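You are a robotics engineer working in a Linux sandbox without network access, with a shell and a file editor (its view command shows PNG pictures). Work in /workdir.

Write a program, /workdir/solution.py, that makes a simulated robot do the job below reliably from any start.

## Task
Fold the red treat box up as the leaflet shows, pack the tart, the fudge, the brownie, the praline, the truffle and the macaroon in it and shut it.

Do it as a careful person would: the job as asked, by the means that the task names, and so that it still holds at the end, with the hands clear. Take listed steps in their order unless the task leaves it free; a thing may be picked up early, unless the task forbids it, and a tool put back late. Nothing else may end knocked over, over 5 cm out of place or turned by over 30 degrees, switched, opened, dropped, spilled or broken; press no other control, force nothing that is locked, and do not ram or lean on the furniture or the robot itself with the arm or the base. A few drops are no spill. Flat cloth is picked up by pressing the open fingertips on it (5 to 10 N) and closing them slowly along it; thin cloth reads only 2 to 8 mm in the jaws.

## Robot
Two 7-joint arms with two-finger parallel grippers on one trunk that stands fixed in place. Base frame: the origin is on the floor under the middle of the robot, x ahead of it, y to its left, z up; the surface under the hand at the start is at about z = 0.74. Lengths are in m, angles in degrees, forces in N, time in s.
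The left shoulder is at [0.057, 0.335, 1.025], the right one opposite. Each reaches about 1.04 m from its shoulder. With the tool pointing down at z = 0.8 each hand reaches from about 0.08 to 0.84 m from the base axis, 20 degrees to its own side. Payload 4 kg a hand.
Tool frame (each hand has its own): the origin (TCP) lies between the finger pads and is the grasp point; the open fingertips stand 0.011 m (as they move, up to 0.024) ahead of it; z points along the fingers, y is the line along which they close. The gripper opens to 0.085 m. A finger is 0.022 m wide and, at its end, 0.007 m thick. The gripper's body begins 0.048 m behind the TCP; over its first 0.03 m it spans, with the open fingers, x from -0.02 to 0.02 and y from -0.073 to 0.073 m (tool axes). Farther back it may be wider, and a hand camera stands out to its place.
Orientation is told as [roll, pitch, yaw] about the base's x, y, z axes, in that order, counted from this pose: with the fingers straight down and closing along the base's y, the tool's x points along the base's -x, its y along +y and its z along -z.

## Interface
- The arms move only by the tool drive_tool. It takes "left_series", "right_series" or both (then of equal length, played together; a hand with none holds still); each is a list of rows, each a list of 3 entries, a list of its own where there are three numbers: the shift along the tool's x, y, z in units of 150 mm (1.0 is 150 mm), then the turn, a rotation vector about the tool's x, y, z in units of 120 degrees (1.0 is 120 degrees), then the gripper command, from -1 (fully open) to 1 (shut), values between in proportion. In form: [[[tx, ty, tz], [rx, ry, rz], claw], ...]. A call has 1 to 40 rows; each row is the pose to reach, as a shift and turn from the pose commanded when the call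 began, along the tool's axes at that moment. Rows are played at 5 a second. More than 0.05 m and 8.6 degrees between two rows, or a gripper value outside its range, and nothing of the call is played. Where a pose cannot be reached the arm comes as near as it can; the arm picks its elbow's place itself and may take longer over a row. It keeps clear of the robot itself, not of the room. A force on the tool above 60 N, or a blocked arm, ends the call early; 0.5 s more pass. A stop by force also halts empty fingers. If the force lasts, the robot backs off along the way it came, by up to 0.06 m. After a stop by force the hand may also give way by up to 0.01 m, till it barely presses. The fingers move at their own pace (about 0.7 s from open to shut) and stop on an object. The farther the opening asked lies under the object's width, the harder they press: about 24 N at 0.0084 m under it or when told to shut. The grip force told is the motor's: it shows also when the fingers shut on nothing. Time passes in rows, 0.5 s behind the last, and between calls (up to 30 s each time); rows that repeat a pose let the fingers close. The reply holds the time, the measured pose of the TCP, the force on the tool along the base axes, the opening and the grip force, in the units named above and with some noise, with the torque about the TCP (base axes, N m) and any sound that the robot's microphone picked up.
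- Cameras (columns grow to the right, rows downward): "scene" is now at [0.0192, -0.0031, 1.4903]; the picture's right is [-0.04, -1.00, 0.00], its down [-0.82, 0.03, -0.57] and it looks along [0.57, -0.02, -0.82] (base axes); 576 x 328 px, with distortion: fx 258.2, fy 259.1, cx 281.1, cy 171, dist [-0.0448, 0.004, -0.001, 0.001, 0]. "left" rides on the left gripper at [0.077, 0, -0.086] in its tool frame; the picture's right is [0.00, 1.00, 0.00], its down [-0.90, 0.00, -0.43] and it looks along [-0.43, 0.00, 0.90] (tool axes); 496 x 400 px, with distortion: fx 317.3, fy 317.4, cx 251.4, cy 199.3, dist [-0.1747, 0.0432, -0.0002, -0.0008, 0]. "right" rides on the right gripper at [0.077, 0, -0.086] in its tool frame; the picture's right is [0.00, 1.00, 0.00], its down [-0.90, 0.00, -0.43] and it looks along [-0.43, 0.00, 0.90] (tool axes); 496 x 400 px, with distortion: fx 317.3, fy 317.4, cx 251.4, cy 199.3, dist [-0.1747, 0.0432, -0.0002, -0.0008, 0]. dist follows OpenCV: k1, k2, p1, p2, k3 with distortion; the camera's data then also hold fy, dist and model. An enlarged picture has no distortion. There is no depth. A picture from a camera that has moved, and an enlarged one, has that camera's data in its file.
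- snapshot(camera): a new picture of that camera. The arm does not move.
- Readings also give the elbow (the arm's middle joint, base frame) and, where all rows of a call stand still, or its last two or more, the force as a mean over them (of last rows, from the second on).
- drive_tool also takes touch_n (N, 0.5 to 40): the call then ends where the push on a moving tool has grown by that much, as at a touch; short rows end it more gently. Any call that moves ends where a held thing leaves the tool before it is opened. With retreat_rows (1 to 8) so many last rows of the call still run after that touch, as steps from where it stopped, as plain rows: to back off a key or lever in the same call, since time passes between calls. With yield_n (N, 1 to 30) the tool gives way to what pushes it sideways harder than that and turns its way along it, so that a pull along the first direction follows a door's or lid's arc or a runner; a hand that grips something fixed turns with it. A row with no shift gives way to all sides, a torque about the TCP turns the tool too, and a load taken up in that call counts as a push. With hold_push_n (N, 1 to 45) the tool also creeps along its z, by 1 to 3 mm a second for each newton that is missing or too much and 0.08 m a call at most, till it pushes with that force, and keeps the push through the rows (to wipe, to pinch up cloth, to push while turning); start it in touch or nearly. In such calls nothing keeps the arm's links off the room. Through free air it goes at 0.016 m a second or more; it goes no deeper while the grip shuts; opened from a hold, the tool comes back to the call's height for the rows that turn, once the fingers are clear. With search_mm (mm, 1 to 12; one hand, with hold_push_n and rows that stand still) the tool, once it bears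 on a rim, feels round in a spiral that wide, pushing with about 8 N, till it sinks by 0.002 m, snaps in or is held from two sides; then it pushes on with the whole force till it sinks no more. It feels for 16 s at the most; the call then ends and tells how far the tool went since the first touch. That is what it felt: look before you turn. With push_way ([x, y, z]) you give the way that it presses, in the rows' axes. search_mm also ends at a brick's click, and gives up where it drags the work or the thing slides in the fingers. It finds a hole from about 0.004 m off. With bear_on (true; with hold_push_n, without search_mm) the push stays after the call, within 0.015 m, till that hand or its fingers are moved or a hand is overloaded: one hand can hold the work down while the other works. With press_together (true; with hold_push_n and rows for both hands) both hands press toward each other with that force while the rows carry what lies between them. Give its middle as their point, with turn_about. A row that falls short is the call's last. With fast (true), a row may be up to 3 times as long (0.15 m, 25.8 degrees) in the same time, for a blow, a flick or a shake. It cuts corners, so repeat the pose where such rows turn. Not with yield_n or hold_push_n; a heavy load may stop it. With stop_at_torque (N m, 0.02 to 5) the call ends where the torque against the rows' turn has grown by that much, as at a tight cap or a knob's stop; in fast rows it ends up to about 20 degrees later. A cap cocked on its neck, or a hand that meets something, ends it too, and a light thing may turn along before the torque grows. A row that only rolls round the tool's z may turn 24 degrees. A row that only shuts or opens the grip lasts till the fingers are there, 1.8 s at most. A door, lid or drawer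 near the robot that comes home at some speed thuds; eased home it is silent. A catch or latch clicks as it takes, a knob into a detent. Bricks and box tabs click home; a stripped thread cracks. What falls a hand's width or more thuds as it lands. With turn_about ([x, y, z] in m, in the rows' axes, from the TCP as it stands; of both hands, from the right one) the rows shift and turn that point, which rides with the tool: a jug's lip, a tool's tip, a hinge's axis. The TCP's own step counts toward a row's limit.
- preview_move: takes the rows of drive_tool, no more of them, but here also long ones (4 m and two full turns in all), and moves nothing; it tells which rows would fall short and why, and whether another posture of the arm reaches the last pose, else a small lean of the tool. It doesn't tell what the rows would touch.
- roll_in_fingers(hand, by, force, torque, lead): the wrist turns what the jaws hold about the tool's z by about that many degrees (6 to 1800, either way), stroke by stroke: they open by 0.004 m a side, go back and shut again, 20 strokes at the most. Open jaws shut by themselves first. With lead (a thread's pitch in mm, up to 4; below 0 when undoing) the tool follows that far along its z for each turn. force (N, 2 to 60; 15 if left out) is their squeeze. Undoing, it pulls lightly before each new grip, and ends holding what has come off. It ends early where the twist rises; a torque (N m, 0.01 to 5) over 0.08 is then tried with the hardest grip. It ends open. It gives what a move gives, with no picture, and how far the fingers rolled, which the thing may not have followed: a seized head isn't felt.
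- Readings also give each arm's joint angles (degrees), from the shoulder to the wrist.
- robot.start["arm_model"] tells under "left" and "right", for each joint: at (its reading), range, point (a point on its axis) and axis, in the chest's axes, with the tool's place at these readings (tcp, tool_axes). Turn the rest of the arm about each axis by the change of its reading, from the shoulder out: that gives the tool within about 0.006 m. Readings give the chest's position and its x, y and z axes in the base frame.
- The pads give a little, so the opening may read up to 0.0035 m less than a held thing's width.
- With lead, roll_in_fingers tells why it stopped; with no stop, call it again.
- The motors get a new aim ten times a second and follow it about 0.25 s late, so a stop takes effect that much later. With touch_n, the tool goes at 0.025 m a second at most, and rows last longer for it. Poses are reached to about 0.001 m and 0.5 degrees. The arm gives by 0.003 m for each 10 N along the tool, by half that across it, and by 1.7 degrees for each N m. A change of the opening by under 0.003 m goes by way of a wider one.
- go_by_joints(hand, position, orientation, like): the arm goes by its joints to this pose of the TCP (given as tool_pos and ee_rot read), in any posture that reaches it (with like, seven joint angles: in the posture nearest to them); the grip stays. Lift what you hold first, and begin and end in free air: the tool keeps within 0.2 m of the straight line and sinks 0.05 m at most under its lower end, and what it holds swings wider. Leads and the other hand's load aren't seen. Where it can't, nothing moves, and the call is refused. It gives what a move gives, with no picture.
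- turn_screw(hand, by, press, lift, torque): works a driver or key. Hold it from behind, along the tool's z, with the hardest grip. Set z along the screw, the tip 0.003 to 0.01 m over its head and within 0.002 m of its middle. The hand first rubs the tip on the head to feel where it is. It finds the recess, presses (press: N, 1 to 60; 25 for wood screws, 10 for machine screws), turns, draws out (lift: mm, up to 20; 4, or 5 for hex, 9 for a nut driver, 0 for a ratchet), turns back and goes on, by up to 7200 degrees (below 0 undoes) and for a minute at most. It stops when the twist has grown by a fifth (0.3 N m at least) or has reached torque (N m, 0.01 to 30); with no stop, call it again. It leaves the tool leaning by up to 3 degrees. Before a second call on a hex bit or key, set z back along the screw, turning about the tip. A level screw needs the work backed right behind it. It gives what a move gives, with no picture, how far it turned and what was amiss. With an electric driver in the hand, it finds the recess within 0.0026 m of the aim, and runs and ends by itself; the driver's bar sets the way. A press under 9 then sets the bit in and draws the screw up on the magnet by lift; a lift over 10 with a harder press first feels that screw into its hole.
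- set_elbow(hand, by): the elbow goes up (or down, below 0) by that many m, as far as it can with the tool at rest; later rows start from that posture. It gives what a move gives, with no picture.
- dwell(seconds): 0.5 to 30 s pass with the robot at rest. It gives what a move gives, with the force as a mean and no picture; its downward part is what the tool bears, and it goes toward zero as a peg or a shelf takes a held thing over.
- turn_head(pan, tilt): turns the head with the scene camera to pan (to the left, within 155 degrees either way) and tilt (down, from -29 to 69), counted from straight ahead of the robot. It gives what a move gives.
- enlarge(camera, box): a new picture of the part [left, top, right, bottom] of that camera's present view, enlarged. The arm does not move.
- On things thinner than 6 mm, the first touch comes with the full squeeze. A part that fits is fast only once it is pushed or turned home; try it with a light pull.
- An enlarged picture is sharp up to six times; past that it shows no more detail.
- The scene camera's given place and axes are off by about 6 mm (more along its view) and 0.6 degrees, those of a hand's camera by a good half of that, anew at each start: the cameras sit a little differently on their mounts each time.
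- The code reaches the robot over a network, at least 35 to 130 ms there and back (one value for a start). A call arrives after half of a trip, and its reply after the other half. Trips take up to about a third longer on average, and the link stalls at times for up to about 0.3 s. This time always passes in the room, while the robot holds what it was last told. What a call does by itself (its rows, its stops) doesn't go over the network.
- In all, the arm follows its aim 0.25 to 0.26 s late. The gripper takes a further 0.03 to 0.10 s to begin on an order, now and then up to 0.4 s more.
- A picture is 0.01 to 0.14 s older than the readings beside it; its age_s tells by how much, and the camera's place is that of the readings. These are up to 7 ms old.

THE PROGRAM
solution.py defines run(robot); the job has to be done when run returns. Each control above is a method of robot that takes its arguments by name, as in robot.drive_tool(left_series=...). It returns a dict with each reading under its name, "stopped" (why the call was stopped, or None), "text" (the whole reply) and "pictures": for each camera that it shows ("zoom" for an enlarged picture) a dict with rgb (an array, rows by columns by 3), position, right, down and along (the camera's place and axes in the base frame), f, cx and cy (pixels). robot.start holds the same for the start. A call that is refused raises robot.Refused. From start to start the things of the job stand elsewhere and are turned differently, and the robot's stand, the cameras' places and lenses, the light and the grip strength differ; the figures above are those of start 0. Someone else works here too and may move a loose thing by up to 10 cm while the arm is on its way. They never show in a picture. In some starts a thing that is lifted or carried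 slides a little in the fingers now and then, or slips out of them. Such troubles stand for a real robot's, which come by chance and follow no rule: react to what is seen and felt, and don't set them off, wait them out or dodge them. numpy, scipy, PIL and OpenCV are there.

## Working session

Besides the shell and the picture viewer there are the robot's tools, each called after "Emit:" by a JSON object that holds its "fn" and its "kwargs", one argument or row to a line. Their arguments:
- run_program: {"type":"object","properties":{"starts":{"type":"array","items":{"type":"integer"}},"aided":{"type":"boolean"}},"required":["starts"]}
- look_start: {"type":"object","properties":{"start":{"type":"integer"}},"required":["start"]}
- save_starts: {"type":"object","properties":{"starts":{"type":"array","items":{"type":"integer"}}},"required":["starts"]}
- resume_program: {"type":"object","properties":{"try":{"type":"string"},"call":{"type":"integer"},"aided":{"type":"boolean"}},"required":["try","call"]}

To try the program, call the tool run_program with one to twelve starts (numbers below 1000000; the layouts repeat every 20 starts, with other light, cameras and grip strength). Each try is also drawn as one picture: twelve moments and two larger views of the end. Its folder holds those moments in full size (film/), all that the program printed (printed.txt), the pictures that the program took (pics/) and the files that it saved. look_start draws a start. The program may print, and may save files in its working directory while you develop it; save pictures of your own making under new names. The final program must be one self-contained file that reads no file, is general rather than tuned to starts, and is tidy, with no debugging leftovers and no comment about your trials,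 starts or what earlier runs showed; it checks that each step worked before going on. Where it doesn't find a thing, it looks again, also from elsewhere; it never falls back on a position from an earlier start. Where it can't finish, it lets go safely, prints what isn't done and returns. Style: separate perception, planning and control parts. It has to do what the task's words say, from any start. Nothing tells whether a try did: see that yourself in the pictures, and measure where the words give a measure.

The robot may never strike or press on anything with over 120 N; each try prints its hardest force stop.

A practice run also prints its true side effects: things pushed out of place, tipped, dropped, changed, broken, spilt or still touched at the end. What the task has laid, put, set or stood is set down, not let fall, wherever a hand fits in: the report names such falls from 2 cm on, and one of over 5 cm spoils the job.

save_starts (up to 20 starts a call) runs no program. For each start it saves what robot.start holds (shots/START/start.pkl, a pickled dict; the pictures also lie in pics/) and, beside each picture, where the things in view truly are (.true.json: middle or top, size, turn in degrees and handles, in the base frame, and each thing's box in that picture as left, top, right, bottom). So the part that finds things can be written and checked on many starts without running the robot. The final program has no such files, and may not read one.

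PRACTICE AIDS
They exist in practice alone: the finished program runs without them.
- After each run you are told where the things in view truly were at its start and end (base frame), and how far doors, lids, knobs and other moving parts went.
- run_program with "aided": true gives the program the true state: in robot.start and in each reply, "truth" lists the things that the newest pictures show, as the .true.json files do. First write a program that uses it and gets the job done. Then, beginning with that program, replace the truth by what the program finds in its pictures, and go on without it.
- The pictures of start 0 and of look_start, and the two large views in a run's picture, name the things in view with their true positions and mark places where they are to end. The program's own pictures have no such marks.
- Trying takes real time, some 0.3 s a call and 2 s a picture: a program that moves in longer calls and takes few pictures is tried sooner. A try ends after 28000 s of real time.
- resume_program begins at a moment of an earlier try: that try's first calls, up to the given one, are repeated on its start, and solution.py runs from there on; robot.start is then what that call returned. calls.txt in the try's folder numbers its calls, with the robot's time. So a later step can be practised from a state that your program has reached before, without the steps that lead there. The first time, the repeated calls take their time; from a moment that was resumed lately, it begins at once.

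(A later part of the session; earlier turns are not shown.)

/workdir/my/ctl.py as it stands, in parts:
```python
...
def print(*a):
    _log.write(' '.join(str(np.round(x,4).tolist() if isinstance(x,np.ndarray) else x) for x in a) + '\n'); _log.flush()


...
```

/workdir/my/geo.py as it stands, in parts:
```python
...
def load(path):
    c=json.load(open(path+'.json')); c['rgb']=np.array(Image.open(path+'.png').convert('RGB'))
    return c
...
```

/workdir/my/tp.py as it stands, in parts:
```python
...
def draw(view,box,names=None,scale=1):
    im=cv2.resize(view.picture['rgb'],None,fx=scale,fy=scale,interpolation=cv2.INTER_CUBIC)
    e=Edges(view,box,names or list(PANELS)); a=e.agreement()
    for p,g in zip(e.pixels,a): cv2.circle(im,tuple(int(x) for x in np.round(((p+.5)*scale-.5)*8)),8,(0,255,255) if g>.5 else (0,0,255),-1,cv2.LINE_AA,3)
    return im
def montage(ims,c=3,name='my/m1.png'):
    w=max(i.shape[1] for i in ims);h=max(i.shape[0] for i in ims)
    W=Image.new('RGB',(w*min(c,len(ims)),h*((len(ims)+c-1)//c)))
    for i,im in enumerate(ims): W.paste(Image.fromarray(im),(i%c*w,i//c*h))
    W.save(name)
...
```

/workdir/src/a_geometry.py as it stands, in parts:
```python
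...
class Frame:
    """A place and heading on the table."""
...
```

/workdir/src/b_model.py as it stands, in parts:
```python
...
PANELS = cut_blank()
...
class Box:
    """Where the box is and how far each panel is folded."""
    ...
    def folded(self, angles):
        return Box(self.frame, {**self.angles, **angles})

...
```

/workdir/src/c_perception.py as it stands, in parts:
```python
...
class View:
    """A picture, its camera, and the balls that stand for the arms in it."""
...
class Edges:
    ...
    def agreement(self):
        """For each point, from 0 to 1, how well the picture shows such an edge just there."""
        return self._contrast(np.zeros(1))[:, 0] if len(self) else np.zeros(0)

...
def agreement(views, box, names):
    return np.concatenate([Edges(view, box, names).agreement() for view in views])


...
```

```bash
cd /workdir && cat src/f_job.py; cat my/p.sh; cat my/tp.py my/t3.py my/t6.py; ls runs | tail -20; ls my
```

```text
# ======================================================================================
# The job
# ======================================================================================

REST = {"left": (0.40, 0.29, 0.27), "right": (0.36, -0.55, 0.27)}
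OVER_WALLS = 0.09
DRAG_FORCE = 18.0
FRONT = ("front wall", "wall top", "inner wall")


class Job:
    def __init__(self, robot):
        self.hands = Hands(robot)
        self.eyes = Eyes(robot, self.hands)
        self.box = Box(Frame([0.5, -0.15, ROUGH_TABLE_HEIGHT], 0))
        self.table = None

    @property
    def frame(self):
        return self.box.frame

    # ---------------------------------------------------------------- means

    def survey(self, search=None, *hands):
        self.box = self.eyes.survey(self.box, search or {}, hands)

    def move(self, hand, *poses, **options):
        return self.hands.move(**{hand: list(poses)}, **options)

    def raised(self, pose, height=OVER_WALLS):
        return pose.at_height(max(pose.tip[2], self.frame.origin[2] + height))

    def way_to(self, hand, pose, height=OVER_WALLS):
        """Up, across and down to a pose."""
        return [self.raised(self.hands.aim[hand], height), self.raised(pose, height), pose]

    def rest_pose(self, hand):
        return Frame([0, 0, self.frame.origin[2]], 0).pose(REST[hand])

    def hold(self, hand, spot, lean, others=()):
        """Set a fingertip on a flat part of the box and press it to the table."""
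        for _ in range(3):
            tilt = lean_in_reach(hand, self.frame, [*spot, 0], lean, others=others)
            self.move(hand, *self.way_to(hand, self.frame.pose([*spot, OVER_WALLS], lean=tilt))[:2])
            self.survey(None, hand)
            if norm(self.frame.local(self.hands.aim[hand].tip)[:2] - spot) < 0.015:
                down = self.frame.pose([*spot, CARD + tip_droop(tilt) - 0.001], lean=tilt)
                self.move(hand, self.raised(down), down.moved(UP * 0.01), down)
                return
        raise Failure("the box does not keep still")

    def bear(self, hand, sideways=(0, 0), force=32.0):
        """Bear down with the holding hand, leaning against a push that is to come."""
        span = norm(self.hands.aim[hand].wrist - SHOULDER[hand])
        force = min(force, float(np.interp(span, [0.55, 0.68], [32, 27])))
        self.hands.press({hand: self.frame.way([*sideways, -force])})
        self.move(hand, self.hands.aim[hand], push=-UP * force, bear_on=True)

    def let_go(self, hand):
        self.hands.press({hand: np.zeros(3)}, tolerance=4.0)
        self.move(hand, self.hands.aim[hand].moved(UP * 0.015), self.raised(self.hands.aim[hand]), slack=0.04)

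    # ---------------------------------------------------------------- getting ready

    def find_blank(self):
        hands, eyes = self.hands, self.eyes
        for hand in ("right", "left"):
            hands.swing(hand, self.rest_pose(hand))
        hands.call("turn_head", pan=-4, tilt=57)
        for attempt in range(3):
            try:
                self.box = find_box(eyes.snap("scene"), self.box, 0.35)
                self.box = eyes.calibrate([eyes.zoom_on(self.box)], self.box)
                self.box = eyes.calibrate(self.look_over_blank(), self.box)
                self.table = Table(eyes.wide, self.box)
                return
            except Failure:
                if attempt == 2:
                    raise
                hands.move(**{hand: self.way_to(hand, self.rest_pose(hand).moved(UP * 0.04)) for hand in REST})

    def look_over_blank(self):
        """Views of the blank from the head and from both hands; the table's height is felt as well."""
        hands, views = self.hands, [self.eyes.zoom_on(self.box)]
        for height, turned in ((0.22, 90), (0.13, 0)):
            poses = {}
            for hand, side, y in (("left", 1, 0.12), ("right", -1, -0.19)):
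                lean = lean_in_reach(hand, self.frame, [0, y, height])
                poses[hand] = self.frame.pose([0, y, height], 180 - side * turned - self.frame.yaw, lean)
            hands.move(**{hand: [pose] for hand, pose in poses.items()})
            views += [self.eyes.snap(hand) for hand in poses]
        self.move("right", hands.aim["right"].at_height(self.frame.origin[2] + 0.02))
        if not hands.touch("right", -UP * 0.04):
            raise Failure("the table is not where it seems to be")
        pose = hands.aim["right"]
        height = pose.tip[2] - np.abs(pose.axes[2, :2]) @ (HALF_FINGER, 0.0075) - CARD + 0.0005
        self.box = Box(Frame([*self.frame.origin[:2], height], self.frame.yaw))
        return views

    def slide_blank(self):
        """Draw the blank with two fingertips to where there is room to fold it."""
        for _ in range(5):
            goal = choose_work_place(self.table, self.frame)
            if goal is None:
                return
            self.drag(goal)
            self.box = self.eyes.locate(self.box, list(PANELS), 0.2)
        if norm(self.frame.origin - goal.origin) > 0.025:
            raise Failure("the blank does not slide")

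    def drag(self, goal):
        hands, frame, path = self.hands, self.frame, drag_path(self.frame, goal)
        backs = np.array([[0, y, 0] for y in (-0.28, -0.25, -0.22, -0.19, -0.12)])
        back = backs[np.argmax(np.append(self.table.support(frame.point(backs))[:-1] > 0.04, True))]
        ways = {}
        for hand, spot, side in (("left", vec(0, 0.18, 0), 1), ("right", back, -1)):
            lean = lean_in_reach(hand, goal, goal.local([step.point(spot) for step in path]), (-8, 10 * side))
            spot = spot + UP * (CARD + tip_droop(lean) - 0.001)
            way = [Pose(step.point(spot), goal.tool(180, lean)) for step in path]
            ways[hand] = way + [way[-1].moved(unit(way[-1].tip - way[0].tip + UP * 1e-4) * DRAG_FORCE * GIVE / 2)]
        hands.move(**{hand: self.way_to(hand, way[0], 0.05) for hand, way in ways.items()})
        hands.press({hand: -UP * DRAG_FORCE for hand in ways}, tolerance=4.0)
        hands.move(**{hand: [pose.at_height(hands.aim[hand].tip[2]) for pose in way[1:]] for hand, way in ways.items()},
                   step=0.02, slack=0.04)
        hands.press({hand: np.zeros(3) for hand in ways}, tolerance=4.0)
        hands.move(**{hand: [hands.aim[hand].moved(UP * 0.015), self.raised(hands.aim[hand], 0.12)] for hand in ways},
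                   slack=0.04)

    # ---------------------------------------------------------------- folding

    def pry(self, hand, spot, out, yaw, lean, radius, top, push):
        """Raise a flat panel a little by the friction of a fingertip that presses against its edge."""
        hands, inward = self.hands, -self.frame.way(out)
        self.move(hand, *self.way_to(hand, self.frame.pose(spot + UP * (0.005 + tip_droop(lean)), yaw, lean)))
        hands.touch(hand, -UP * 0.008)
        self.move(hand, *[hands.aim[hand].moved(-UP * min(0.0005 * row, 0.0015)) for row in range(1, 7)], push=inward * push)
        start = hands.aim[hand].moved(UP * max(0.0, hands.force(hand)[2]) * GIVE / 2)
        arc = [start.moved(radius * (inward * (1 - cosd(a)) + UP * sind(a))) for a in np.linspace(0, top, 7)]
        self.move(hand, *arc, push=(inward * cosd(top / 3) - UP * sind(top / 3)) * push)
        start = hands.aim[hand]
        off = -inward * ((spot - self.frame.local(start.tip)) @ out + 0.002)
        self.move(hand, *[start.moved(off * share - UP * 0.006 * share) for share in (0.35, 0.7, 1.0, 1.0)], slack=0.03)

    def crease(self, flap, angle):
        """Fold a panel far over and keep it there, so that it springs back to upright."""
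        way, start = flap.creasing(self.frame, angle), self.hands.aim["right"]
        self.move("right", *([way[0].at_height(start.tip[2])] if norm(start.tip - way[0].tip) > 0.02 else []), *way, slack=0.02)
        self.hands.settle("right", way[-1], tries=4)
        self.hands.call("dwell", seconds=5)
        off = [Pose(self.frame.point(flap.fold + flap.out * out + UP * up), way[6].axes) for out, up in ((0.035, 0.05), (0.05, OVER_WALLS))]
        self.move("right", *way[:-5:-1], *off)

    def fold_up(self, name, pry_along, crease_along, angle, enough):
        """With the left hand holding its parent down, stand a panel up with the right one."""
        flap = Flap(name, pry_along)
        ears = {ear: (-40, 15) for ear, panel in PANELS.items() if panel.parent == name}
        push = 14.0
        for _ in range(7):
            if self.box.angles[name] < 8:
                self.bear("left", flap.out[:2] * push / 2)
                self.pry("right", flap.beside(0.006, 0), flap.out, flap.yaw,
                         flap.lean(self.frame, [flap.beside(0.01, 0), flap.behind(45)]), flap.length, 42, push)
                self.survey({name: (0, 45)}, "right")
                push = min(push + 2, 18)
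            else:
                self.crease(Flap(name, crease_along), angle)
                self.survey({name: (0, 110), **ears}, "right")
                angle += 3
            if self.box.angles[name] >= enough:
                return
        raise Failure("the %s does not stay up" % name)

    def fold_sides(self):
        self.hold("left", (0, 0.058), (-10, 22), Flap("near side", 0.03).creasing(self.frame, 30)
                  + Flap("near side", -0.04).creasing(self.frame, 150))
        for side in SIDES.values():
            self.fold_up(side + " side", 0.03, -0.04, 154, 84)

    def fold_ear(self, hand, sx, sy, lean=(0, 0)):
        name = "%s %s ear" % (SIDES[sx], ENDS[sy])
        for last in (162, 166, 170):
            def at(*angles):
                return [behind_ear(self.frame, hand, sx, sy, angle, lean) for angle in angles]

            first = min(-30.0, self.box.angles[name] - 20) if self.box.angles[name] < 40 else self.box.angles[name] - 35
            self.move(hand, *self.way_to(hand, *at(first)), *at(*np.linspace(first, last, 11)[1:]), *at(last))
            self.move(hand, *at(140, 110, 80, 50), self.raised(*at(50)))
            self.survey({SIDES[sx] + " side": (70, 100), name: (-40, 130)}, hand)
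            if self.box.angles[name] >= 72:
                return
        raise Failure("the %s does not stay in" % name)

    def straighten_side(self, sx):
        """Nudge a side that leans out, since it would lift its ear into the way of the inner wall."""
        name = SIDES[sx] + " side"
        for x in (0.1015, 0.099):
            if self.box.angles[name] >= 88:
                return
            lean = lean_in_reach("left", self.frame, [sx * 0.125, 0.07, 0.035], (0, 12), (0.4, 1.0))
            x -= sx * 0.021 * np.tan(np.radians(lean[0])) * (sx * lean[0] < 0)
            off, on = (self.frame.pose([sx * out, 0.07, 0.035], lean=lean) for out in (x + 0.023, x))
            self.move("left", *self.way_to("left", off), on, on)
            self.move("left", off, self.raised(off))
            self.survey({name: (70, 100)}, "left")

    def fold_ears(self):
        self.bear("left", force=20.0)
        for sx in (1, -1):
            self.fold_ear("right", sx, -1)
        self.let_go("left")
        self.move("left", self.frame.pose([0, 0.16, 0.1], lean=(0, 10)))
        self.hold("right", (0, -0.056), (0, -20))
        self.bear("right", force=20.0)
        for sx, lean in ((1, (-8, 8)), (-1, (0, 0))):
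            self.fold_ear("left", sx, 1, lean)
            self.straighten_side(sx)

    def catch_front(self):
        """Pry the end of the inner wall off the table."""
        end = PANELS["inner wall"].corners[2, 1]
        for push in (14.0, 15.0, 16.5, 18.0):
            self.bear("right", (0, push / 2))
            self.pry("left", vec(0, end + HALF_FINGER + 0.006, 0), vec(0, 1, 0), 270, (0, 0), 0.06, 48, push)
            self.box = self.box.folded(dict.fromkeys(FRONT, 0.0))
            self.survey({"front wall": (0, 15), "wall top": (0, 15), "inner wall": (-10, 30)}, "left")
            if self.box.point("inner wall", [0, end, 0])[2] - self.frame.origin[2] > 0.009:
                return
        raise Failure("the front wall does not come off the table")

    def raise_front(self):
        def at(angle, roll=90, lag=0.018):
            spot = [0, HALF_DEPTH + 0.108 * cosd(angle) + 0.0105 + (90 - roll) * 0.00006, max(0.003, 0.112 * sind(angle) - lag)]
            return self.frame.pose(spot, 180 + roll, lean_in_reach("left", self.frame, spot, ease=(1.0, 0.7)))

        self.move("left", self.frame.pose([0, 0.231, 0.02], 270), self.frame.pose([0, 0.2245, 0.003], 270),
                  *[at(angle) for angle in (11, 15, 20, 26, 32, 40, 48, 56)],
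                  at(64, 65, 0.022), at(72, 40, 0.027), at(79, 15, 0.032), at(84, 0, 0.036))

    def roll_inner_wall(self):
        """Turn the inner wall over the ears with the jaws as a fork, pinch it home and press its tabs in."""
        hands, frame = self.hands, self.frame
        along = lean_in_reach("left", frame, [0, 0.085, 0.01], ease=(1.0, 0.01))[0]

        def jaws(inner, outer, height, lean=0):
            return astride_front(frame, inner, outer, height, (along, lean))

        for way in ([(0.105, 0.112, 0.090, 12), (0.087, 0.108, 0.092, 20), (0.073, 0.105, 0.083, 20), (0.065, 0.104, 0.072, 22)],
                    [(0.0685, 0.102, 0.0625, 22)] * 2,
                    [(0.073, 0.101, 0.056, 22)] * 2,
                    [(0.076, 0.1005, 0.050, 22)] * 2,
                    [(0.078, 0.0995, 0.044, 20)] * 2,
                    [(0.077, 0.0995, 0.036, 14)] * 2,
                    [(0.0715, 0.0985, 0.028, 8), (0.0665, 0.0985, 0.020, 3), (0.0645, 0.0985, 0.016)],
                    [(0.0685, 0.098, 0.011), (0.0725, 0.098, 0.011)],
                    [(0.0785, 0.0975, 0.011)] + [(0.0895, 0.0895, 0.012)] * 4):
            if self.move("left", *[jaws(*stage) for stage in way], slack=0.025):
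                self.move("left", *[jaws(*way[-1])] * 2, slack=0.025)
        for _ in range(4):
            if hands.width("left") > 0.012:
                self.move("left", *[hands.aim["left"].moved(frame.way([0, 0.004, 0.002]))] * 3, slack=0.025)
        palm_on_wall = frame.pose([0, 0.0915, 0.024], lean=(-40, 0))
        self.move("left", frame.pose([0, 0.0915, 0.016], lean=(min(along, -15), 0)), palm_on_wall, palm_on_wall, slack=0.03)
        for force in (30, 40, 46):
            if hands.clicks < 2:
                self.move("left", *[hands.aim["left"]] * 6, push=-UP * force)
        hands.press({"left": np.zeros(3)})
        return hands.clicks >= 2

    def fold_front(self):
        self.catch_front()
        self.raise_front()
        if not self.roll_inner_wall():
            raise Failure("the inner wall's tabs do not click home")
        self.box = self.box.folded({"front wall": 90.0, "wall top": 82.0, "inner wall": 98.0,
                                    "near front ear": 90.0, "far front ear": 90.0})
        self.let_go("right")
        self.survey()
        shift = slide_forward(self.frame)
        self.move("left", self.hands.aim["left"].moved(shift), step=0.02)
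        self.box = Box(Frame(self.frame.origin + shift, self.frame.yaw), self.box.angles)
        opened = self.hands.aim["left"].opened(0.03)
        self.move("left", opened, opened, opened.moved(UP * 0.005), slack=0.03)
        self.hands.move(left=[self.raised(opened)], right=[self.frame.pose([-0.1, -0.34, 0.1])])

    def fold_wings(self):
        self.hold("left", (0, -0.2), (-10, 22), Flap("near wing", -0.24).creasing(self.frame, 145))
        for side in SIDES.values():
            self.fold_up(side + " wing", -0.24, -0.29, 144, 79)
        self.move("right", self.frame.pose([0.1, -0.35, 0.1]))
        self.fold_up("flap", 0, 0, 143, 77)

    def raise_back(self):
        """Lift the lid by its flap until a finger fits under it, then push it up till the back wall stands."""
        self.let_go("left")
        self.hold("left", (0, 0.02), (0, 15))
        self.bear("left", force=20.0)
        for _ in range(3):
            frame = self.frame
            self.move("right", *self.way_to("right", holding_flap(frame, 0, 0.04, -0.04)), holding_flap(frame, 0, 0.04))
            self.move("right", *[holding_flap(frame, 0, 0)] * 3)
            self.move("right", *[holding_flap(frame, rise, 0) for rise in np.linspace(10, 60, 6)])
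            self.hands.call("dwell", seconds=3)
            self.move("right", *[holding_flap(frame, rise, 0) for rise in (50, 40, 30)])
            self.move("right", *[holding_flap(frame, 30, 0.04)] * 3, holding_flap(frame, 30, 0.04, -0.02))
            self.move("right", frame.pose([0, -0.33, 0.18], 135), frame.pose([0, -0.39, 0.12], 90, (0, -LID_LEAN)))
            self.survey({"back wall": (0, 40), "lid": (-20, 20), "flap": (60, 100)}, "right")
            if self.lid_rise() > 9:
                break
        else:
            raise Failure("the lid does not come off the table")
        self.move("right", self.frame.pose([0, -0.365, 0.02], 90, (0, -LID_LEAN)))
        up = [under_lid_end(self.frame, rise) for rise in (9, 16, 22, 30, 40, 50, 58)]
        up += [on_lid(self.frame, swing, 0.158) for swing in (65, 75, 85, 95)]
        self.move("right", *up)
        self.hands.call("dwell", seconds=3)
        self.move("right", *up[-2:1:-1], self.frame.pose([0, -0.39, 0.06], 90, (0, -LID_LEAN)))
        self.survey({"back wall": (10, 80), "lid": (-25, 30)}, "right")
        if self.box.angles["back wall"] < 20:
            raise Failure("the back wall does not stay raised")
        self.let_go("left")

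    def lid_rise(self):
        """How steeply the lid's end is seen from the foot of the back wall."""
        end = self.frame.local(self.box.point("lid", [0, FLAP_FOLD, CARD / 2]))
        return np.degrees(np.arctan2(end[2] - CARD / 2, -HALF_DEPTH - end[1]))

    # ---------------------------------------------------------------- shutting

    def shut_lid(self):
        """The right hand swings the lid over; the left one keeps the box from sliding and tucks the flap in."""
        self.survey({"back wall": (10, 80), "lid": (-25, 30)})
        frame = self.frame

        def left(y, z, lean):
            return frame.pose([0, y, z], lean=(0, lean))

        self.move("left", *self.way_to("left", left(0.125, 0.075, 30)), left(0.114, 0.04, 30), left(0.1055, 0.04, 30))
        self.move("right", *[under_lid_end(frame, rise) for rise in (22, 30, 38, 48, 58)],
                  *[on_lid(frame, swing, 0.158) for swing in (65, 75, 85)],
                  *[on_lid(frame, *stage) for stage in ((95, 0.14), (105, 0.11), (115, 0.085))])
        self.move("right", *[on_lid(frame, *stage) for stage in ((124, 0.075), (133, 0.07), (142, 0.06), (150, 0.055), (158, 0.05))
                             for _ in range(2)])
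        self.box = self.box.folded({"back wall": 90.0, "near back ear": 90.0, "far back ear": 90.0})
        self.survey({"lid": (40, 80), "flap": (60, 100)})
        self.move("left", left(0.128, 0.045, 25), left(0.1235, 0.066, 25), *[left(y, 0.066, 25) for y in (0.1035, 0.0935, 0.0855, 0.0855)])
        self.move("right", *[on_lid(frame, swing, 0.05) for swing in (164, 164, 168, 168, 172, 172)], slack=0.025)
        self.move("left", left(0.0985, 0.068, 25), left(0.16, 0.08, 25))
        self.move("right", on_lid(frame, 176, 0.05), on_lid(frame, 176, 0.05), slack=0.025)
        self.hands.press({"right": np.zeros(3)})
        self.move("right", self.hands.aim["right"].moved(UP * 0.03), on_lid(frame, 168, 0.15), on_lid(frame, 176, 0.15), slack=0.025)
        self.move("right", *[self.hands.aim["right"]] * 8, push=-UP * 8)
        self.hands.call("dwell", seconds=4)
        self.let_go("right")
        self.hands.move(**{hand: self.way_to(hand, self.rest_pose(hand)) for hand in REST})
        self.survey({"lid": (40, 95)})


#!/bin/bash
# p.sh [run number] [grep pattern] [start]
n=${1:-$(ls /workdir/runs | sort | tail -1 | cut -c1-3)}
for d in /workdir/runs/${n}_start${3:-*}; do echo "== $(basename $d)"; grep -E "${2:-^(STEP|SV|FAIL|DONE|NOTE)}" $d/log.txt | cut -c1-${W:-210}; done
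import pickle,sys,time
exec(open('src/a_geometry.py').read()+open('src/b_model.py').read()+open('src/c_perception.py').read())
from PIL import Image
def T_of(t): return {x['name'].replace('red treat box ','').replace('red treat ',''):x for x in t}
def draw(view,box,names=None,scale=1):
    im=cv2.resize(view.picture['rgb'],None,fx=scale,fy=scale,interpolation=cv2.INTER_CUBIC)
    e=Edges(view,box,names or list(PANELS)); a=e.agreement()
    for p,g in zip(e.pixels,a): cv2.circle(im,tuple(int(x) for x in np.round(((p+.5)*scale-.5)*8)),8,(0,255,255) if g>.5 else (0,0,255),-1,cv2.LINE_AA,3)
    return im
def montage(ims,c=3,name='my/m1.png'):
    w=max(i.shape[1] for i in ims);h=max(i.shape[0] for i in ims)
    W=Image.new('RGB',(w*min(c,len(ims)),h*((len(ims)+c-1)//c)))
    for i,im in enumerate(ims): W.paste(Image.fromarray(im),(i%c*w,i//c*h))
    W.save(name)
if __name__=='__main__':
    allv=[]
    for s in (0,7):
        data=pickle.load(open(f'runs/038_start{s}/views.pkl','rb'))
        b=T_of(data[0][2])['box']; true=Frame([*b['centre'][:2],.74],b['yaw']%360-180)
        views=[View(c,p,[],np.zeros(6)) for c,p,t,tp in data[1:]]
        errors={}; t=time.time()
        box=fit_box(views,Box(true),list(PANELS),errors=errors,reaches=(.02,.012,.008,.004,.002,.002))
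        print(s,round(time.time()-t,1),np.round(true.local(box.frame.origin)*1000,1),round(box.frame.yaw-true.yaw,2))
        for c,e in errors.items(): print('  ',c,np.round(e[:3]*1000,1),np.round(e[3:],2))
        for v in views:
            e=Edges(v,box,list(PANELS)); n=len(e); a=e.agreement().mean(); e.find(.003); m=e.misses(box); print('    ',v.camera,n,len(e),round(a,2),np.round([np.median(m),np.median(np.abs(m))],2))
        allv.append((views,box))
    pickle.dump([([(v.camera,v.picture,v.eye,v.axes) for v in vs],(b.frame.origin,b.frame.yaw)) for vs,b in allv],open('my/cal.pkl','wb'))
    montage([draw(v,allv[0][1]) for v in allv[0][0][:6]])
__name__='x'
exec(open('my/tp.py').read())
import json
def pic(f):
    j=json.load(open(f+'.json')); j=j.get('camera',j) if isinstance(j.get('camera'),dict) else j
    j['rgb']=np.array(Image.open(f+'.png').convert('RGB')); return j
if __name__=='x' and len(sys.argv)>1:
    d='runs/040_start12/pics/'
    w=View('scene',pic(d+'006_scene'),[],np.zeros(6)); z=View('scene',pic(d+'007_zoom'),[],np.zeros(6))
    box=find_box(w,Box(Frame((.5,-.15,.74),0)),.35); print(box.frame.origin,box.frame.yaw)
    b2=fit_box([z],box,list(PANELS),reaches=(0.016,0.008,0.004,0.002)); print(b2.frame.origin,b2.frame.yaw)
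    m=agreement([z],b2,list(PANELS)); print(m.sum(),m.mean())
    montage([draw(z,box,scale=1.5),draw(z,b2,scale=1.5)],1)
__name__='x'
exec(open('my/tp.py').read())
import json; np.set_printoptions(suppress=True,linewidth=200)
F={n:[] for n in TREATS}; tiles=[]
for s in range(20):
    st=pickle.load(open(f'shots/{s}/start.pkl','rb'))
    T=T_of(json.load(open(f'shots/{s}/pics/000_scene.true.json'))['things']); b=T['box']
    sv=View('scene',st['pictures']['scene'],[],np.zeros(6))
    box=Box(Frame([*b['centre'][:2],.74],b['yaw']%360-180)); tb=Table(sv,box)
    for cam in ('scene','left'):
        T=T_of(json.load(open(f'shots/{s}/pics/000_{cam}.true.json'))['things'])
        v=View(cam,st['pictures'][cam],[],np.zeros(6)); t=time.time()
        blobs=find_blobs(v,box,tb,vec(.52,.15),.36); got=name_blobs(blobs,list(TREATS),box); t=time.time()-t
        out=[]
        for n in TREATS:
            if n not in T: continue
            c=np.array(T[n]['centre']); near=[q for q in blobs if norm((q.middle-c)[:2])<.02]
            if near: f,m=near[0].as_treat(TREATS[n],box); F[n].append([*near[0].tint,near[0].area*1e6,m,wrap(f.yaw-T[n]['yaw'],90 if n=='brownie' else 180),cam=='left'])
            if not near: out.append(n+' unseen')
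            elif n not in got or norm((got[n].origin-c)[:2])>.02: out.append(n+' WRONG')
        extra=[np.round(q.middle[:2],2).tolist() for q in blobs if min(norm((q.middle-np.array(T[n]['centre']))[:2]) for n in TREATS if n in T)>.02]
        if (out or extra) and len(sys.argv)>1: print(s,cam,out,extra,round(t,1))
for n,f in F.items():
    f=np.array(f)
    for k in (0,1): g=f[f[:,-1]==k]; print(n,k,len(g),np.round(np.median(g,0)[:6],2),np.round(g.std(0)[:6],2),'max misfit',g[:,4].max().round(1))
033_start17
034_start17
035_start17
036_start17
037_start17
038_start0
038_start1
038_start16
038_start7
039_start1
039_start16
039_start7
040_start1
040_start12
040_start15
040_start17
040_start7
041_start7
042_start17
043_start17
blank.png
c1.py
cal.pkl
ctl.py
e1.py
e2.py
e3.py
e4.py
e5.py
geo.py
lib.py
m1.png
m2.png
mk.sh
o1.py
p.sh
r1.py
r2.py
r3.py
r4.py
r5.py
r6.py
r7.py
steps.py
t1.py
t2.py
t3.py
t4.py
t5.py
t6.py
tp.py
tp2.py
tp3.py
v.py
```

View /workdir/start0/pics/000_scene.png

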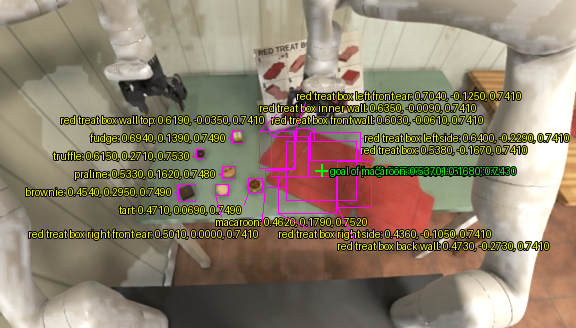

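```bash
cd /workdir && W=260 my/p.sh 043 . | tail -42; ls runs/043_start17 runs/043_start17/pics | head -80; python3 - <<'E'
import json
for s in range(20):
    T=json.load(open(f'shots/{s}/pics/000_scene.true.json'))['things']
    print(s,' '.join(f"{t['name'][:4]}({t['centre'][0]*100:.0f},{t['centre'][1]*100:.0f})" for t in T if 'centre' in t and t['name'] in('tart','fudge','brownie','praline','truffle','macaroon','leaflet','red treat box')))
print([t for t in T if t['name'] in ('tart','leaflet')])
E
```

```text
  let_go #206 t311 L(-2,-199,88)F(-0,-0,-1) R(-0,-385,88)F(-0,-0,0) | fbe=85 fs=89 fwg=84 flap=83 fw=90 iw=101 nbe=82 ns=89 nwg=85 wt=78 box(-1,0,0)
  hold #207 t314 L(-1,19,89)F(-1,1,0) R(-0,-384,88)F(0,-0,1) | fbe=85 fs=89 fwg=84 flap=83 fw=90 iw=101 nbe=82 ns=89 nwg=85 wt=78 box(-1,0,0)
SV8 #209 moved(-0,-1,0.1) err(-1,1,0.1) fbe=84 ffe=90 fs=90 fwg=84 flap=84 fw=90 iw=103 nbe=83 nfe=90? ns=89 nwg=84 wt=82/78 ag 0.89/387 pics 2 cpu 0.4
  hold #210 t316 L(0,21,5)F(-0,1,0) R(-1,-383,88)F(1,-0,0) | fbe=85 ffe=90 fs=89 fwg=84 flap=83 fw=90 iw=101 nbe=82 ns=89 wt=78 box(-1,1,0)
  press #211 t318 L(0,21,3)F(1,-2,13) R(-1,-383,88)F(-0,0,-0) | fbe=85 ffe=90 fs=89 fwg=84 flap=83 fw=90 iw=101 nbe=82 ns=89 wt=78 box(-1,1,0)
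  press #212 t319 L(0,21,3)F(-1,0,19) R(-1,-383,89)F(-1,-1,0) | fbe=85 ffe=90 fs=89 fwg=84 flap=83 fw=90 iw=101 nbe=82 ns=89 wt=78 box(-1,1,0)
  bear #213 t320 L(0,21,3)F(-0,1,21) R(-1,-383,89)F(-0,-0,0) | fbe=85 ffe=90 fs=89 fwg=84 flap=83 fw=90 iw=101 nbe=82 ns=89 wt=78 box(-1,1,0)
  raise_back #214 t324 L(0,21,3)F(-1,-0,21) R(0,-339,24)F(-0,0,0)w40 | fbe=85 ffe=90 fs=89 fwg=84 flap=83 fw=90 iw=101 nbe=82 ns=89 nwg=85 wt=78 box(-1,1,0)
  raise_back #215 t326 L(0,21,3)F(-1,1,20) R(-1,-337,23)F(-1,2,1)w3 | fbe=85 ffe=90 fs=89 fwg=84 flap=81 fw=90 iw=101 nbe=82 ns=89 nwg=85 wt=78 box(-1,1,0)
  raise_back #216 t329 L(1,21,3)F(-0,0,19) R(0,-200,222)F(-1,-1,-0)w3 | fbe=86 ffe=90 fs=89 fwg=84 flap=71 fw=90 iw=101 lid=13 nbe=86 ns=89 nwg=85 wt=78 box(0,1,0)
  raise_back #217 t333 L(1,21,3)F(-0,-1,21) R(1,-200,222)F(-0,-2,3)w3 | fbe=86 ffe=90 fs=89 fwg=84 flap=71 fw=90 iw=101 lid=13 nbe=86 ns=89 nwg=85 wt=78 box(0,1,0)
  raise_back #218 t335 L(1,21,3)F(-1,1,20) R(1,-295,141)F(-2,-3,1)w3 | fbe=85 ffe=90 fs=89 fwg=84 flap=77 fw=90 iw=101 lid=3 nbe=83 ns=89 nwg=85 wt=78 box(0,1,0)
  raise_back #219 t336 L(1,21,3)F(-1,-1,21) R(-0,-277,181)F(-0,-0,0)w40 | bw=14 fbe=85 ffe=90 fs=89 flap=78 fw=90 iw=101 lid=-2 nbe=83 ns=89 nwg=85 wt=78 box(0,1,0)
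  raise_back #220 t339 L(1,21,3)F(0,1,21) R(-0,-390,121)F(-0,0,0) | bw=14 fbe=85 ffe=90 fs=89 flap=78 fw=90 iw=101 lid=-2 nbe=83 ns=89 nwg=85 wt=78 box(0,1,0)
SV9 #222 moved(1,0,0.1) err(-0,1,-0.0) bw=13 fbe=84 ffe=90 fs=89 fwg=85? flap=78 fw=91 iw=103/101 lid=-0 nbe=82 nfe=90 ns=88 nwg=84 wt=82/78 ag 0.90/366 pics 2 cpu 0.8
  raise_back #223 t342 L(0,21,3)F(-0,-0,20) R(-0,-366,19)F(1,1,0) | bw=14 fbe=85 ffe=90 fs=89 flap=78 fw=90 iw=101 lid=-2 nbe=83 nfe=90 ns=89 wt=78 box(-0,1,-0)
  raise_back #224 t344 L(0,21,3)F(-0,-0,20) R(-1,-92,216)F(-1,-1,1) | bw=86 ffe=90 fs=89 fwg=84 flap=78 fw=90 iw=101 lid=10 nfe=90 ns=89 nwg=85 wt=78 box(-0,1,-0)
  raise_back #225 t348 L(0,21,3)F(0,-1,21) R(-1,-93,216)F(-0,-1,-0) | bw=86 ffe=90 fs=89 fwg=84 flap=78 fw=90 iw=101 lid=10 nfe=90 ns=89 nwg=85 wt=78 box(-0,1,-0)
  raise_back #226 t351 L(0,21,3)F(0,-0,20) R(1,-388,60)F(1,-0,0) | bw=31 fbe=85 ffe=90 fs=89 flap=78 fw=90 iw=101 nbe=83 nfe=90 ns=89 wt=78 box(-0,1,-0)
SV10 #228 moved(0,0,0.0) err(-0,1,-0.1) bw=30 fbe=84 ffe=90 fs=89 fwg=84 flap=78 fw=91 iw=104/101 lid=1 nbe=83 nfe=90 ns=88 nwg=84? wt=83/78 ag 0.91/301 pics 2 cpu 0.8
  press #229 t354 L(-0,21,3)F(0,-0,4) R(1,-388,60)F(-0,-0,1) | bw=31 fbe=85 ffe=90 fs=89 fwg=84 flap=78 fw=90 iw=101 nbe=83 ns=89 wt=78 box(-0,1,-0)
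  let_go #230 t356 L(-1,22,86)F(0,1,0) R(1,-389,60)F(-1,-0,0) | bw=31 fbe=85 ffe=90 fs=89 fwg=84 flap=78 fw=90 iw=101 nbe=83 ns=89 wt=78 box(-0,1,-0)
STEP shut_lid #230 t356 at 497,-69,740 0.1 J 18,44,-26,86,9,44,-42 -46,52,-18,85,-16,66,-48
SV11 #231 moved(0,0,0.0) err(-0,1,-0.1) bw=30 fbe=84 ffe=90 fs=89 fwg=84 flap=79 fw=91 iw=104/101 lid=1 nbe=83 nfe=91? ns=88 nwg=85? wt=83/78 ag 0.89/303 pics 1 cpu 0.5
  shut_lid #232 t358 L(0,106,41)F(0,-0,-0) R(0,-389,60)F(-0,-1,-1) | fbe=85 ffe=90 fs=89 fwg=84 flap=78 fw=90 iw=101 nbe=83 ns=89 nwg=85 wt=78 box(-0,1,-0)
  shut_lid #233 t361 L(0,106,41)F(-0,2,1) R(-0,-66,135)F(-0,-2,1) | bw=90 fbe=90 ffe=90 fs=89 fwg=84 flap=78 fw=90 iw=101 lid=24 nbe=90 nwg=85 wt=78 box(-0,1,-0)
  shut_lid #234 t364 L(0,105,41)F(-0,0,-0) R(-0,-52,81)F(0,0,3) | bw=90 fbe=90 ffe=90 fs=89 fwg=87 flap=78 fw=90 iw=101 lid=63 nbe=90 nwg=87 wt=78 box(-0,1,-0)
SV12 #235 moved(0,-1,0.2) err(-1,1,-0.3) bw=92 fbe=90 ffe=90 fs=88 fwg=84/87 flap=80/78 fw=90 iw=104/101 lid=63 nbe=90 nfe=91? ns=88? nwg=85/87 wt=83/78 ag 0.86/147 pics 1 cpu 0.5
  shut_lid #236 t367 L(-1,86,66)F(1,2,-1) R(-1,-52,82)F(-0,-2,5) | bw=90 fbe=90 ffe=90 flap=93 fw=90 iw=101 lid=61 nbe=90 wt=78 box(-1,1,-0)
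  shut_lid #237 t369 L(-0,87,66)F(1,2,-2) R(0,-49,73)F(-2,-3,10) | bw=90 fbe=90 ffe=90 flap=115 fw=90 iw=101 lid=75 nbe=90 wt=78 box(-1,1,-0)
  shut_lid #238 t370 L(-1,160,81)F(-1,-0,0) R(1,-48,71)F(1,-2,4) | bw=90 fbe=90 fwg=88 flap=97 fw=90 iw=101 lid=79 nbe=90 wt=78 box(-1,1,-0)
  shut_lid #239 t371 L(-0,159,81)F(1,0,1) R(0,-47,67)F(1,-2,5) | bw=90 fbe=90 fwg=88 flap=94 fw=90 iw=101 lid=84 nbe=90 wt=78 box(-1,2,-0)
  press #240 t373 L(-0,160,81)F(-0,1,-0) R(0,-46,67)F(-1,0,0) | bw=90 fbe=90 fwg=88 flap=93 fw=90 iw=101 lid=86 nbe=90 wt=78 box(-1,2,-0)
  shut_lid #241 t375 L(-0,160,81)F(0,1,0) R(-1,53,74)F(-1,0,0) | ffe=90 fs=89 fwg=88 flap=93 fw=90 iw=101 lid=86 nwg=88 wt=78 box(-1,2,-0)
  shut_lid #242 t377 L(-0,160,81)F(-0,0,-1) R(-1,53,59)F(-1,-0,4) | ffe=90 fs=89 fwg=88 flap=89 fw=90 iw=101 lid=92 nwg=88 wt=78 box(-1,2,-0)
  shut_lid #243 t382 L(-0,160,81)F(0,1,0) R(-1,53,59)F(-1,-1,6) | ffe=90 fs=90 fwg=88 flap=89 fw=90 iw=101 lid=92 nwg=88 wt=78 box(-1,2,-0)
  press #244 t383 L(-0,160,81)F(0,0,0) R(0,53,60)F(1,0,0) | ffe=90 fs=90 fwg=88 flap=89 fw=90 iw=101 lid=92 nwg=88 wt=78 box(-1,2,-0)
  let_go #245 t384 L(-0,160,81)F(-0,0,0) R(0,52,90)F(0,0,-0) | ffe=90 fs=90 fwg=88 flap=89 fw=90 iw=101 lid=92 nwg=88 wt=78 box(-1,2,-0)
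  shut_lid #246 t388 L(-96,360,270)F(0,-1,0) R(-139,-480,270)F(-1,-1,-0) | ffe=90 flap=89 fw=90 iw=101 lid=92 ns=90 nwg=88 wt=78 box(-1,2,-0)
SV13 #247 moved(-0,2,0.1) err(-0,1,-0.4) bw=91? fbe=90? ffe=90 fs=88? fwg=84? flap=82/89 fw=91 iw=104/101 lid=62/92 nbe=90? nfe=91? ns=89 nwg=85/88 wt=83/78 ag 0.71/179 pics 1 cpu 0.4
STEP END #247 t388 at 497,-68,740 0.4 J -27,9,-38,102,6,72,-13 -69,14,-41,96,10,73,26
DONE t388 at 497,-68,740 0.4
runs/043_start17:
calls.txt
film
film.png
log.txt
pics
printed.txt
solution.py
states.txt
sv01.pkl
sv02.pkl
sv03.pkl
sv04.pkl
sv05.pkl
sv06.pkl
sv07.pkl
sv08.pkl
sv09.pkl
sv10.pkl
sv11.pkl
sv12.pkl
sv13.pkl

runs/043_start17/pics:
175_scene.json
175_scene.png
177_zoom.json
177_zoom.png
178_left.json
178_left.png
190_zoom.json
190_zoom.png
191_right.json
191_right.png
198_zoom.json
198_zoom.png
199_right.json
199_right.png
210_zoom.json
210_zoom.png
211_right.json
211_right.png
217_zoom.json
217_zoom.png
218_right.json
218_right.png
229_zoom.json
229_zoom.png
230_right.json
230_right.png
239_zoom.json
239_zoom.png
240_right.json
240_right.png
246_zoom.json
246_zoom.png
247_left.json
247_left.png
261_zoom.json
261_zoom.png
262_right.json
262_right.png
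267_zoom.json
267_zoom.png
268_right.json
268_right.png
272_zoom.json
272_zoom.png
276_zoom.json
276_zoom.png
289_zoom.json
289_zoom.png
0 red (54,-17) tart(47,7) fudg(69,14) brow(45,30) pral(53,16) truf(62,27) maca(46,18)
1 red (59,-32) tart(58,-2) fudg(48,-3) brow(60,8) pral(52,28) truf(72,1) maca(69,16)
2 red (44,-17) tart(61,18) fudg(54,31) brow(45,15) pral(47,23) truf(52,10) maca(65,9)
3 red (55,-24) tart(51,32) fudg(43,18) brow(43,32) pral(62,18) truf(47,4) maca(57,8)
4 red (54,-22) tart(50,12) fudg(47,20) brow(61,12) pral(69,16) truf(54,36) maca(71,5)
5 red (50,-24) tart(34,11) fudg(63,6) brow(45,8) pral(47,18) truf(37,17) maca(56,22)
6 red (48,-21) tart(42,24) fudg(51,31) brow(35,8) pral(42,16) truf(61,8) maca(52,12)
7 red (39,-7) tart(49,21) fudg(36,36) brow(24,8) pral(38,23) truf(58,22) maca(28,17)
8 red (52,-18) tart(53,26) fudg(64,17) brow(50,18) pral(74,17) truf(65,7) maca(71,28)
9 red (51,-7) tart(44,22) fudg(28,12) brow(52,39) pral(55,22) truf(46,32) maca(31,27)
10 red (45,-13) tart(59,33) fudg(52,25) brow(60,5) pral(51,14) truf(71,22) maca(63,14)
11 red (47,-21) tart(47,21) fudg(55,27) brow(52,11) pral(34,12) truf(39,22) maca(60,4)
12 red (51,-9) tart(52,36) fudg(67,29) brow(61,17) pral(44,22) truf(73,19) maca(42,34)
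13 red (42,-11) tart(36,13) fudg(39,35) brow(33,21) pral(46,16) truf(53,24) maca(54,16)
14 red (40,-22) tart(55,9) fudg(33,27) brow(44,14) pral(32,20) truf(56,17) maca(35,7)
15 red (47,-32) tart(31,12) fudg(42,-2) brow(33,26) pral(45,19) truf(66,10) maca(64,0)
16 red (56,-22) tart(37,10) fudg(38,-6) brow(49,3) pral(53,20) truf(55,9) maca(64,11)
17 red (53,-21) tart(40,9) fudg(56,18) brow(40,22) pral(54,28) truf(62,6) maca(62,31)
18 red (60,-16) tart(77,9) fudg(64,18) brow(63,27) pral(46,26) truf(57,16) maca(48,10)
19 red (45,-20) tart(29,7) fudg(55,22) brow(43,11) pral(35,18) truf(26,21) maca(38,26)
[{'name': 'tart', 'centre': [0.289, 0.074, 0.749], 'size': [0.048, 0.047, 0.018], 'yaw': 139.0, 'tilt': 0, 'foot_top_z': [0.74, 0.758], 'box': [248, 193, 263, 208]}]
```

```bash
cd /workdir && cat my/t4.py; cat > my/t7.py <<'E'
__name__='x'
exec(open('my/tp.py').read())
d=pickle.load(open('runs/043_start17/sv13.pkl','rb'))
views=[View(*v) for v in d['views']]
mk=lambda t: Box(Frame(t[0],t[1]),t[2])
b=mk(d['new']); good=mk(d['box']).folded({'lid':92,'flap':89,'near wing':88,'far wing':88})
for a in range(40,96,4):
    t=good.folded({'lid':a}); m=agreement(views,t,['lid']); m2=agreement(views,t,list(PANELS)); print(a,len(m),round(m.sum(),1),len(m2),round(m2.mean(),2))
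montage([draw(views[0],b,scale=1.4),draw(views[0],good,scale=1.4)],2)
E
python3 my/t7.py; python3 my/t4.py
```

```text
__name__='x'
exec(open('my/tp.py').read()); exec(open('src/d_planning.py').read())
import json
for s in range(20):
    st=pickle.load(open(f'shots/{s}/start.pkl','rb'))
    T=T_of(json.load(open(f'shots/{s}/pics/000_scene.true.json'))['things']); b=T['box']
    if s==0: print(list(T), T.get('leaflet'))
    v=View('scene',st['pictures']['scene'],[],np.zeros(6))
    box=Box(Frame([*b['centre'][:2],.74],b['yaw']%360-180))
    tb=Table(v,box); g=choose_work_place(tb,box.frame) or box.frame
    lf=[t for k,t in T.items() if 'leaf' in k]
    tr=sorted([t['centre'][:2] for k,t in T.items() if k in('tart','fudge','brownie','praline','truffle','macaroon')],key=lambda p:p[1])
    print(s,np.round(box.frame.origin[:2],2),round(box.frame.yaw),'->',np.round(g.origin[:2],3),g.yaw.__round__(),'leaf',lf and np.round(lf[0]['centre'][:2],2),'lean',Flap('near side',.03).lean('right',g),Flap('near side',-.04).lean('right',g),'treats',np.round(tr[:2],2).tolist())
40 22 0.0 212 0.57
44 24 0.0 213 0.56
48 26 0.0 200 0.6
52 26 0.0 197 0.61
56 26 0.0 195 0.61
60 25 0.0 191 0.62
64 25 0.0 190 0.63
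68 16 0.0 188 0.63
72 0 0.0 186 0.64
76 0 0.0 182 0.66
80 1 0.0 176 0.68
84 1 0.0 172 0.7
88 0 0.0 171 0.72
92 1 1.0 174 0.72
['box', 'tart', 'inside', 'fudge', 'brownie', 'praline', 'truffle', 'macaroon', 'front wall', 'right side', 'right front ear', 'wall top', 'inner wall', 'left side', 'back wall', 'left front ear'] NoneTraceback (most recent call last):
  File "/workdir/my/t4.py", line 13, in <module>
    print(s,np.round(box.frame.origin[:2],2),round(box.frame.yaw),'->',np.round(g.origin[:2],3),g.yaw.__round__(),'leaf',lf and np.round(lf[0]['centre'][:2],2),'lean',Flap('near side',.03).lean('right',g),Flap('near side',-.04).lean('right',g),'treats',np.round(tr[:2],2).tolist())
                                                                                                                                                                       ~~~~~~~~~~~~~~~~~~~~~~~~~~^^^^^^^^^^^
  File "<string>", line 86, in lean
  File "<string>", line 18, in lean_in_reach
AttributeError: 'str' object has no attribute 'way'
```

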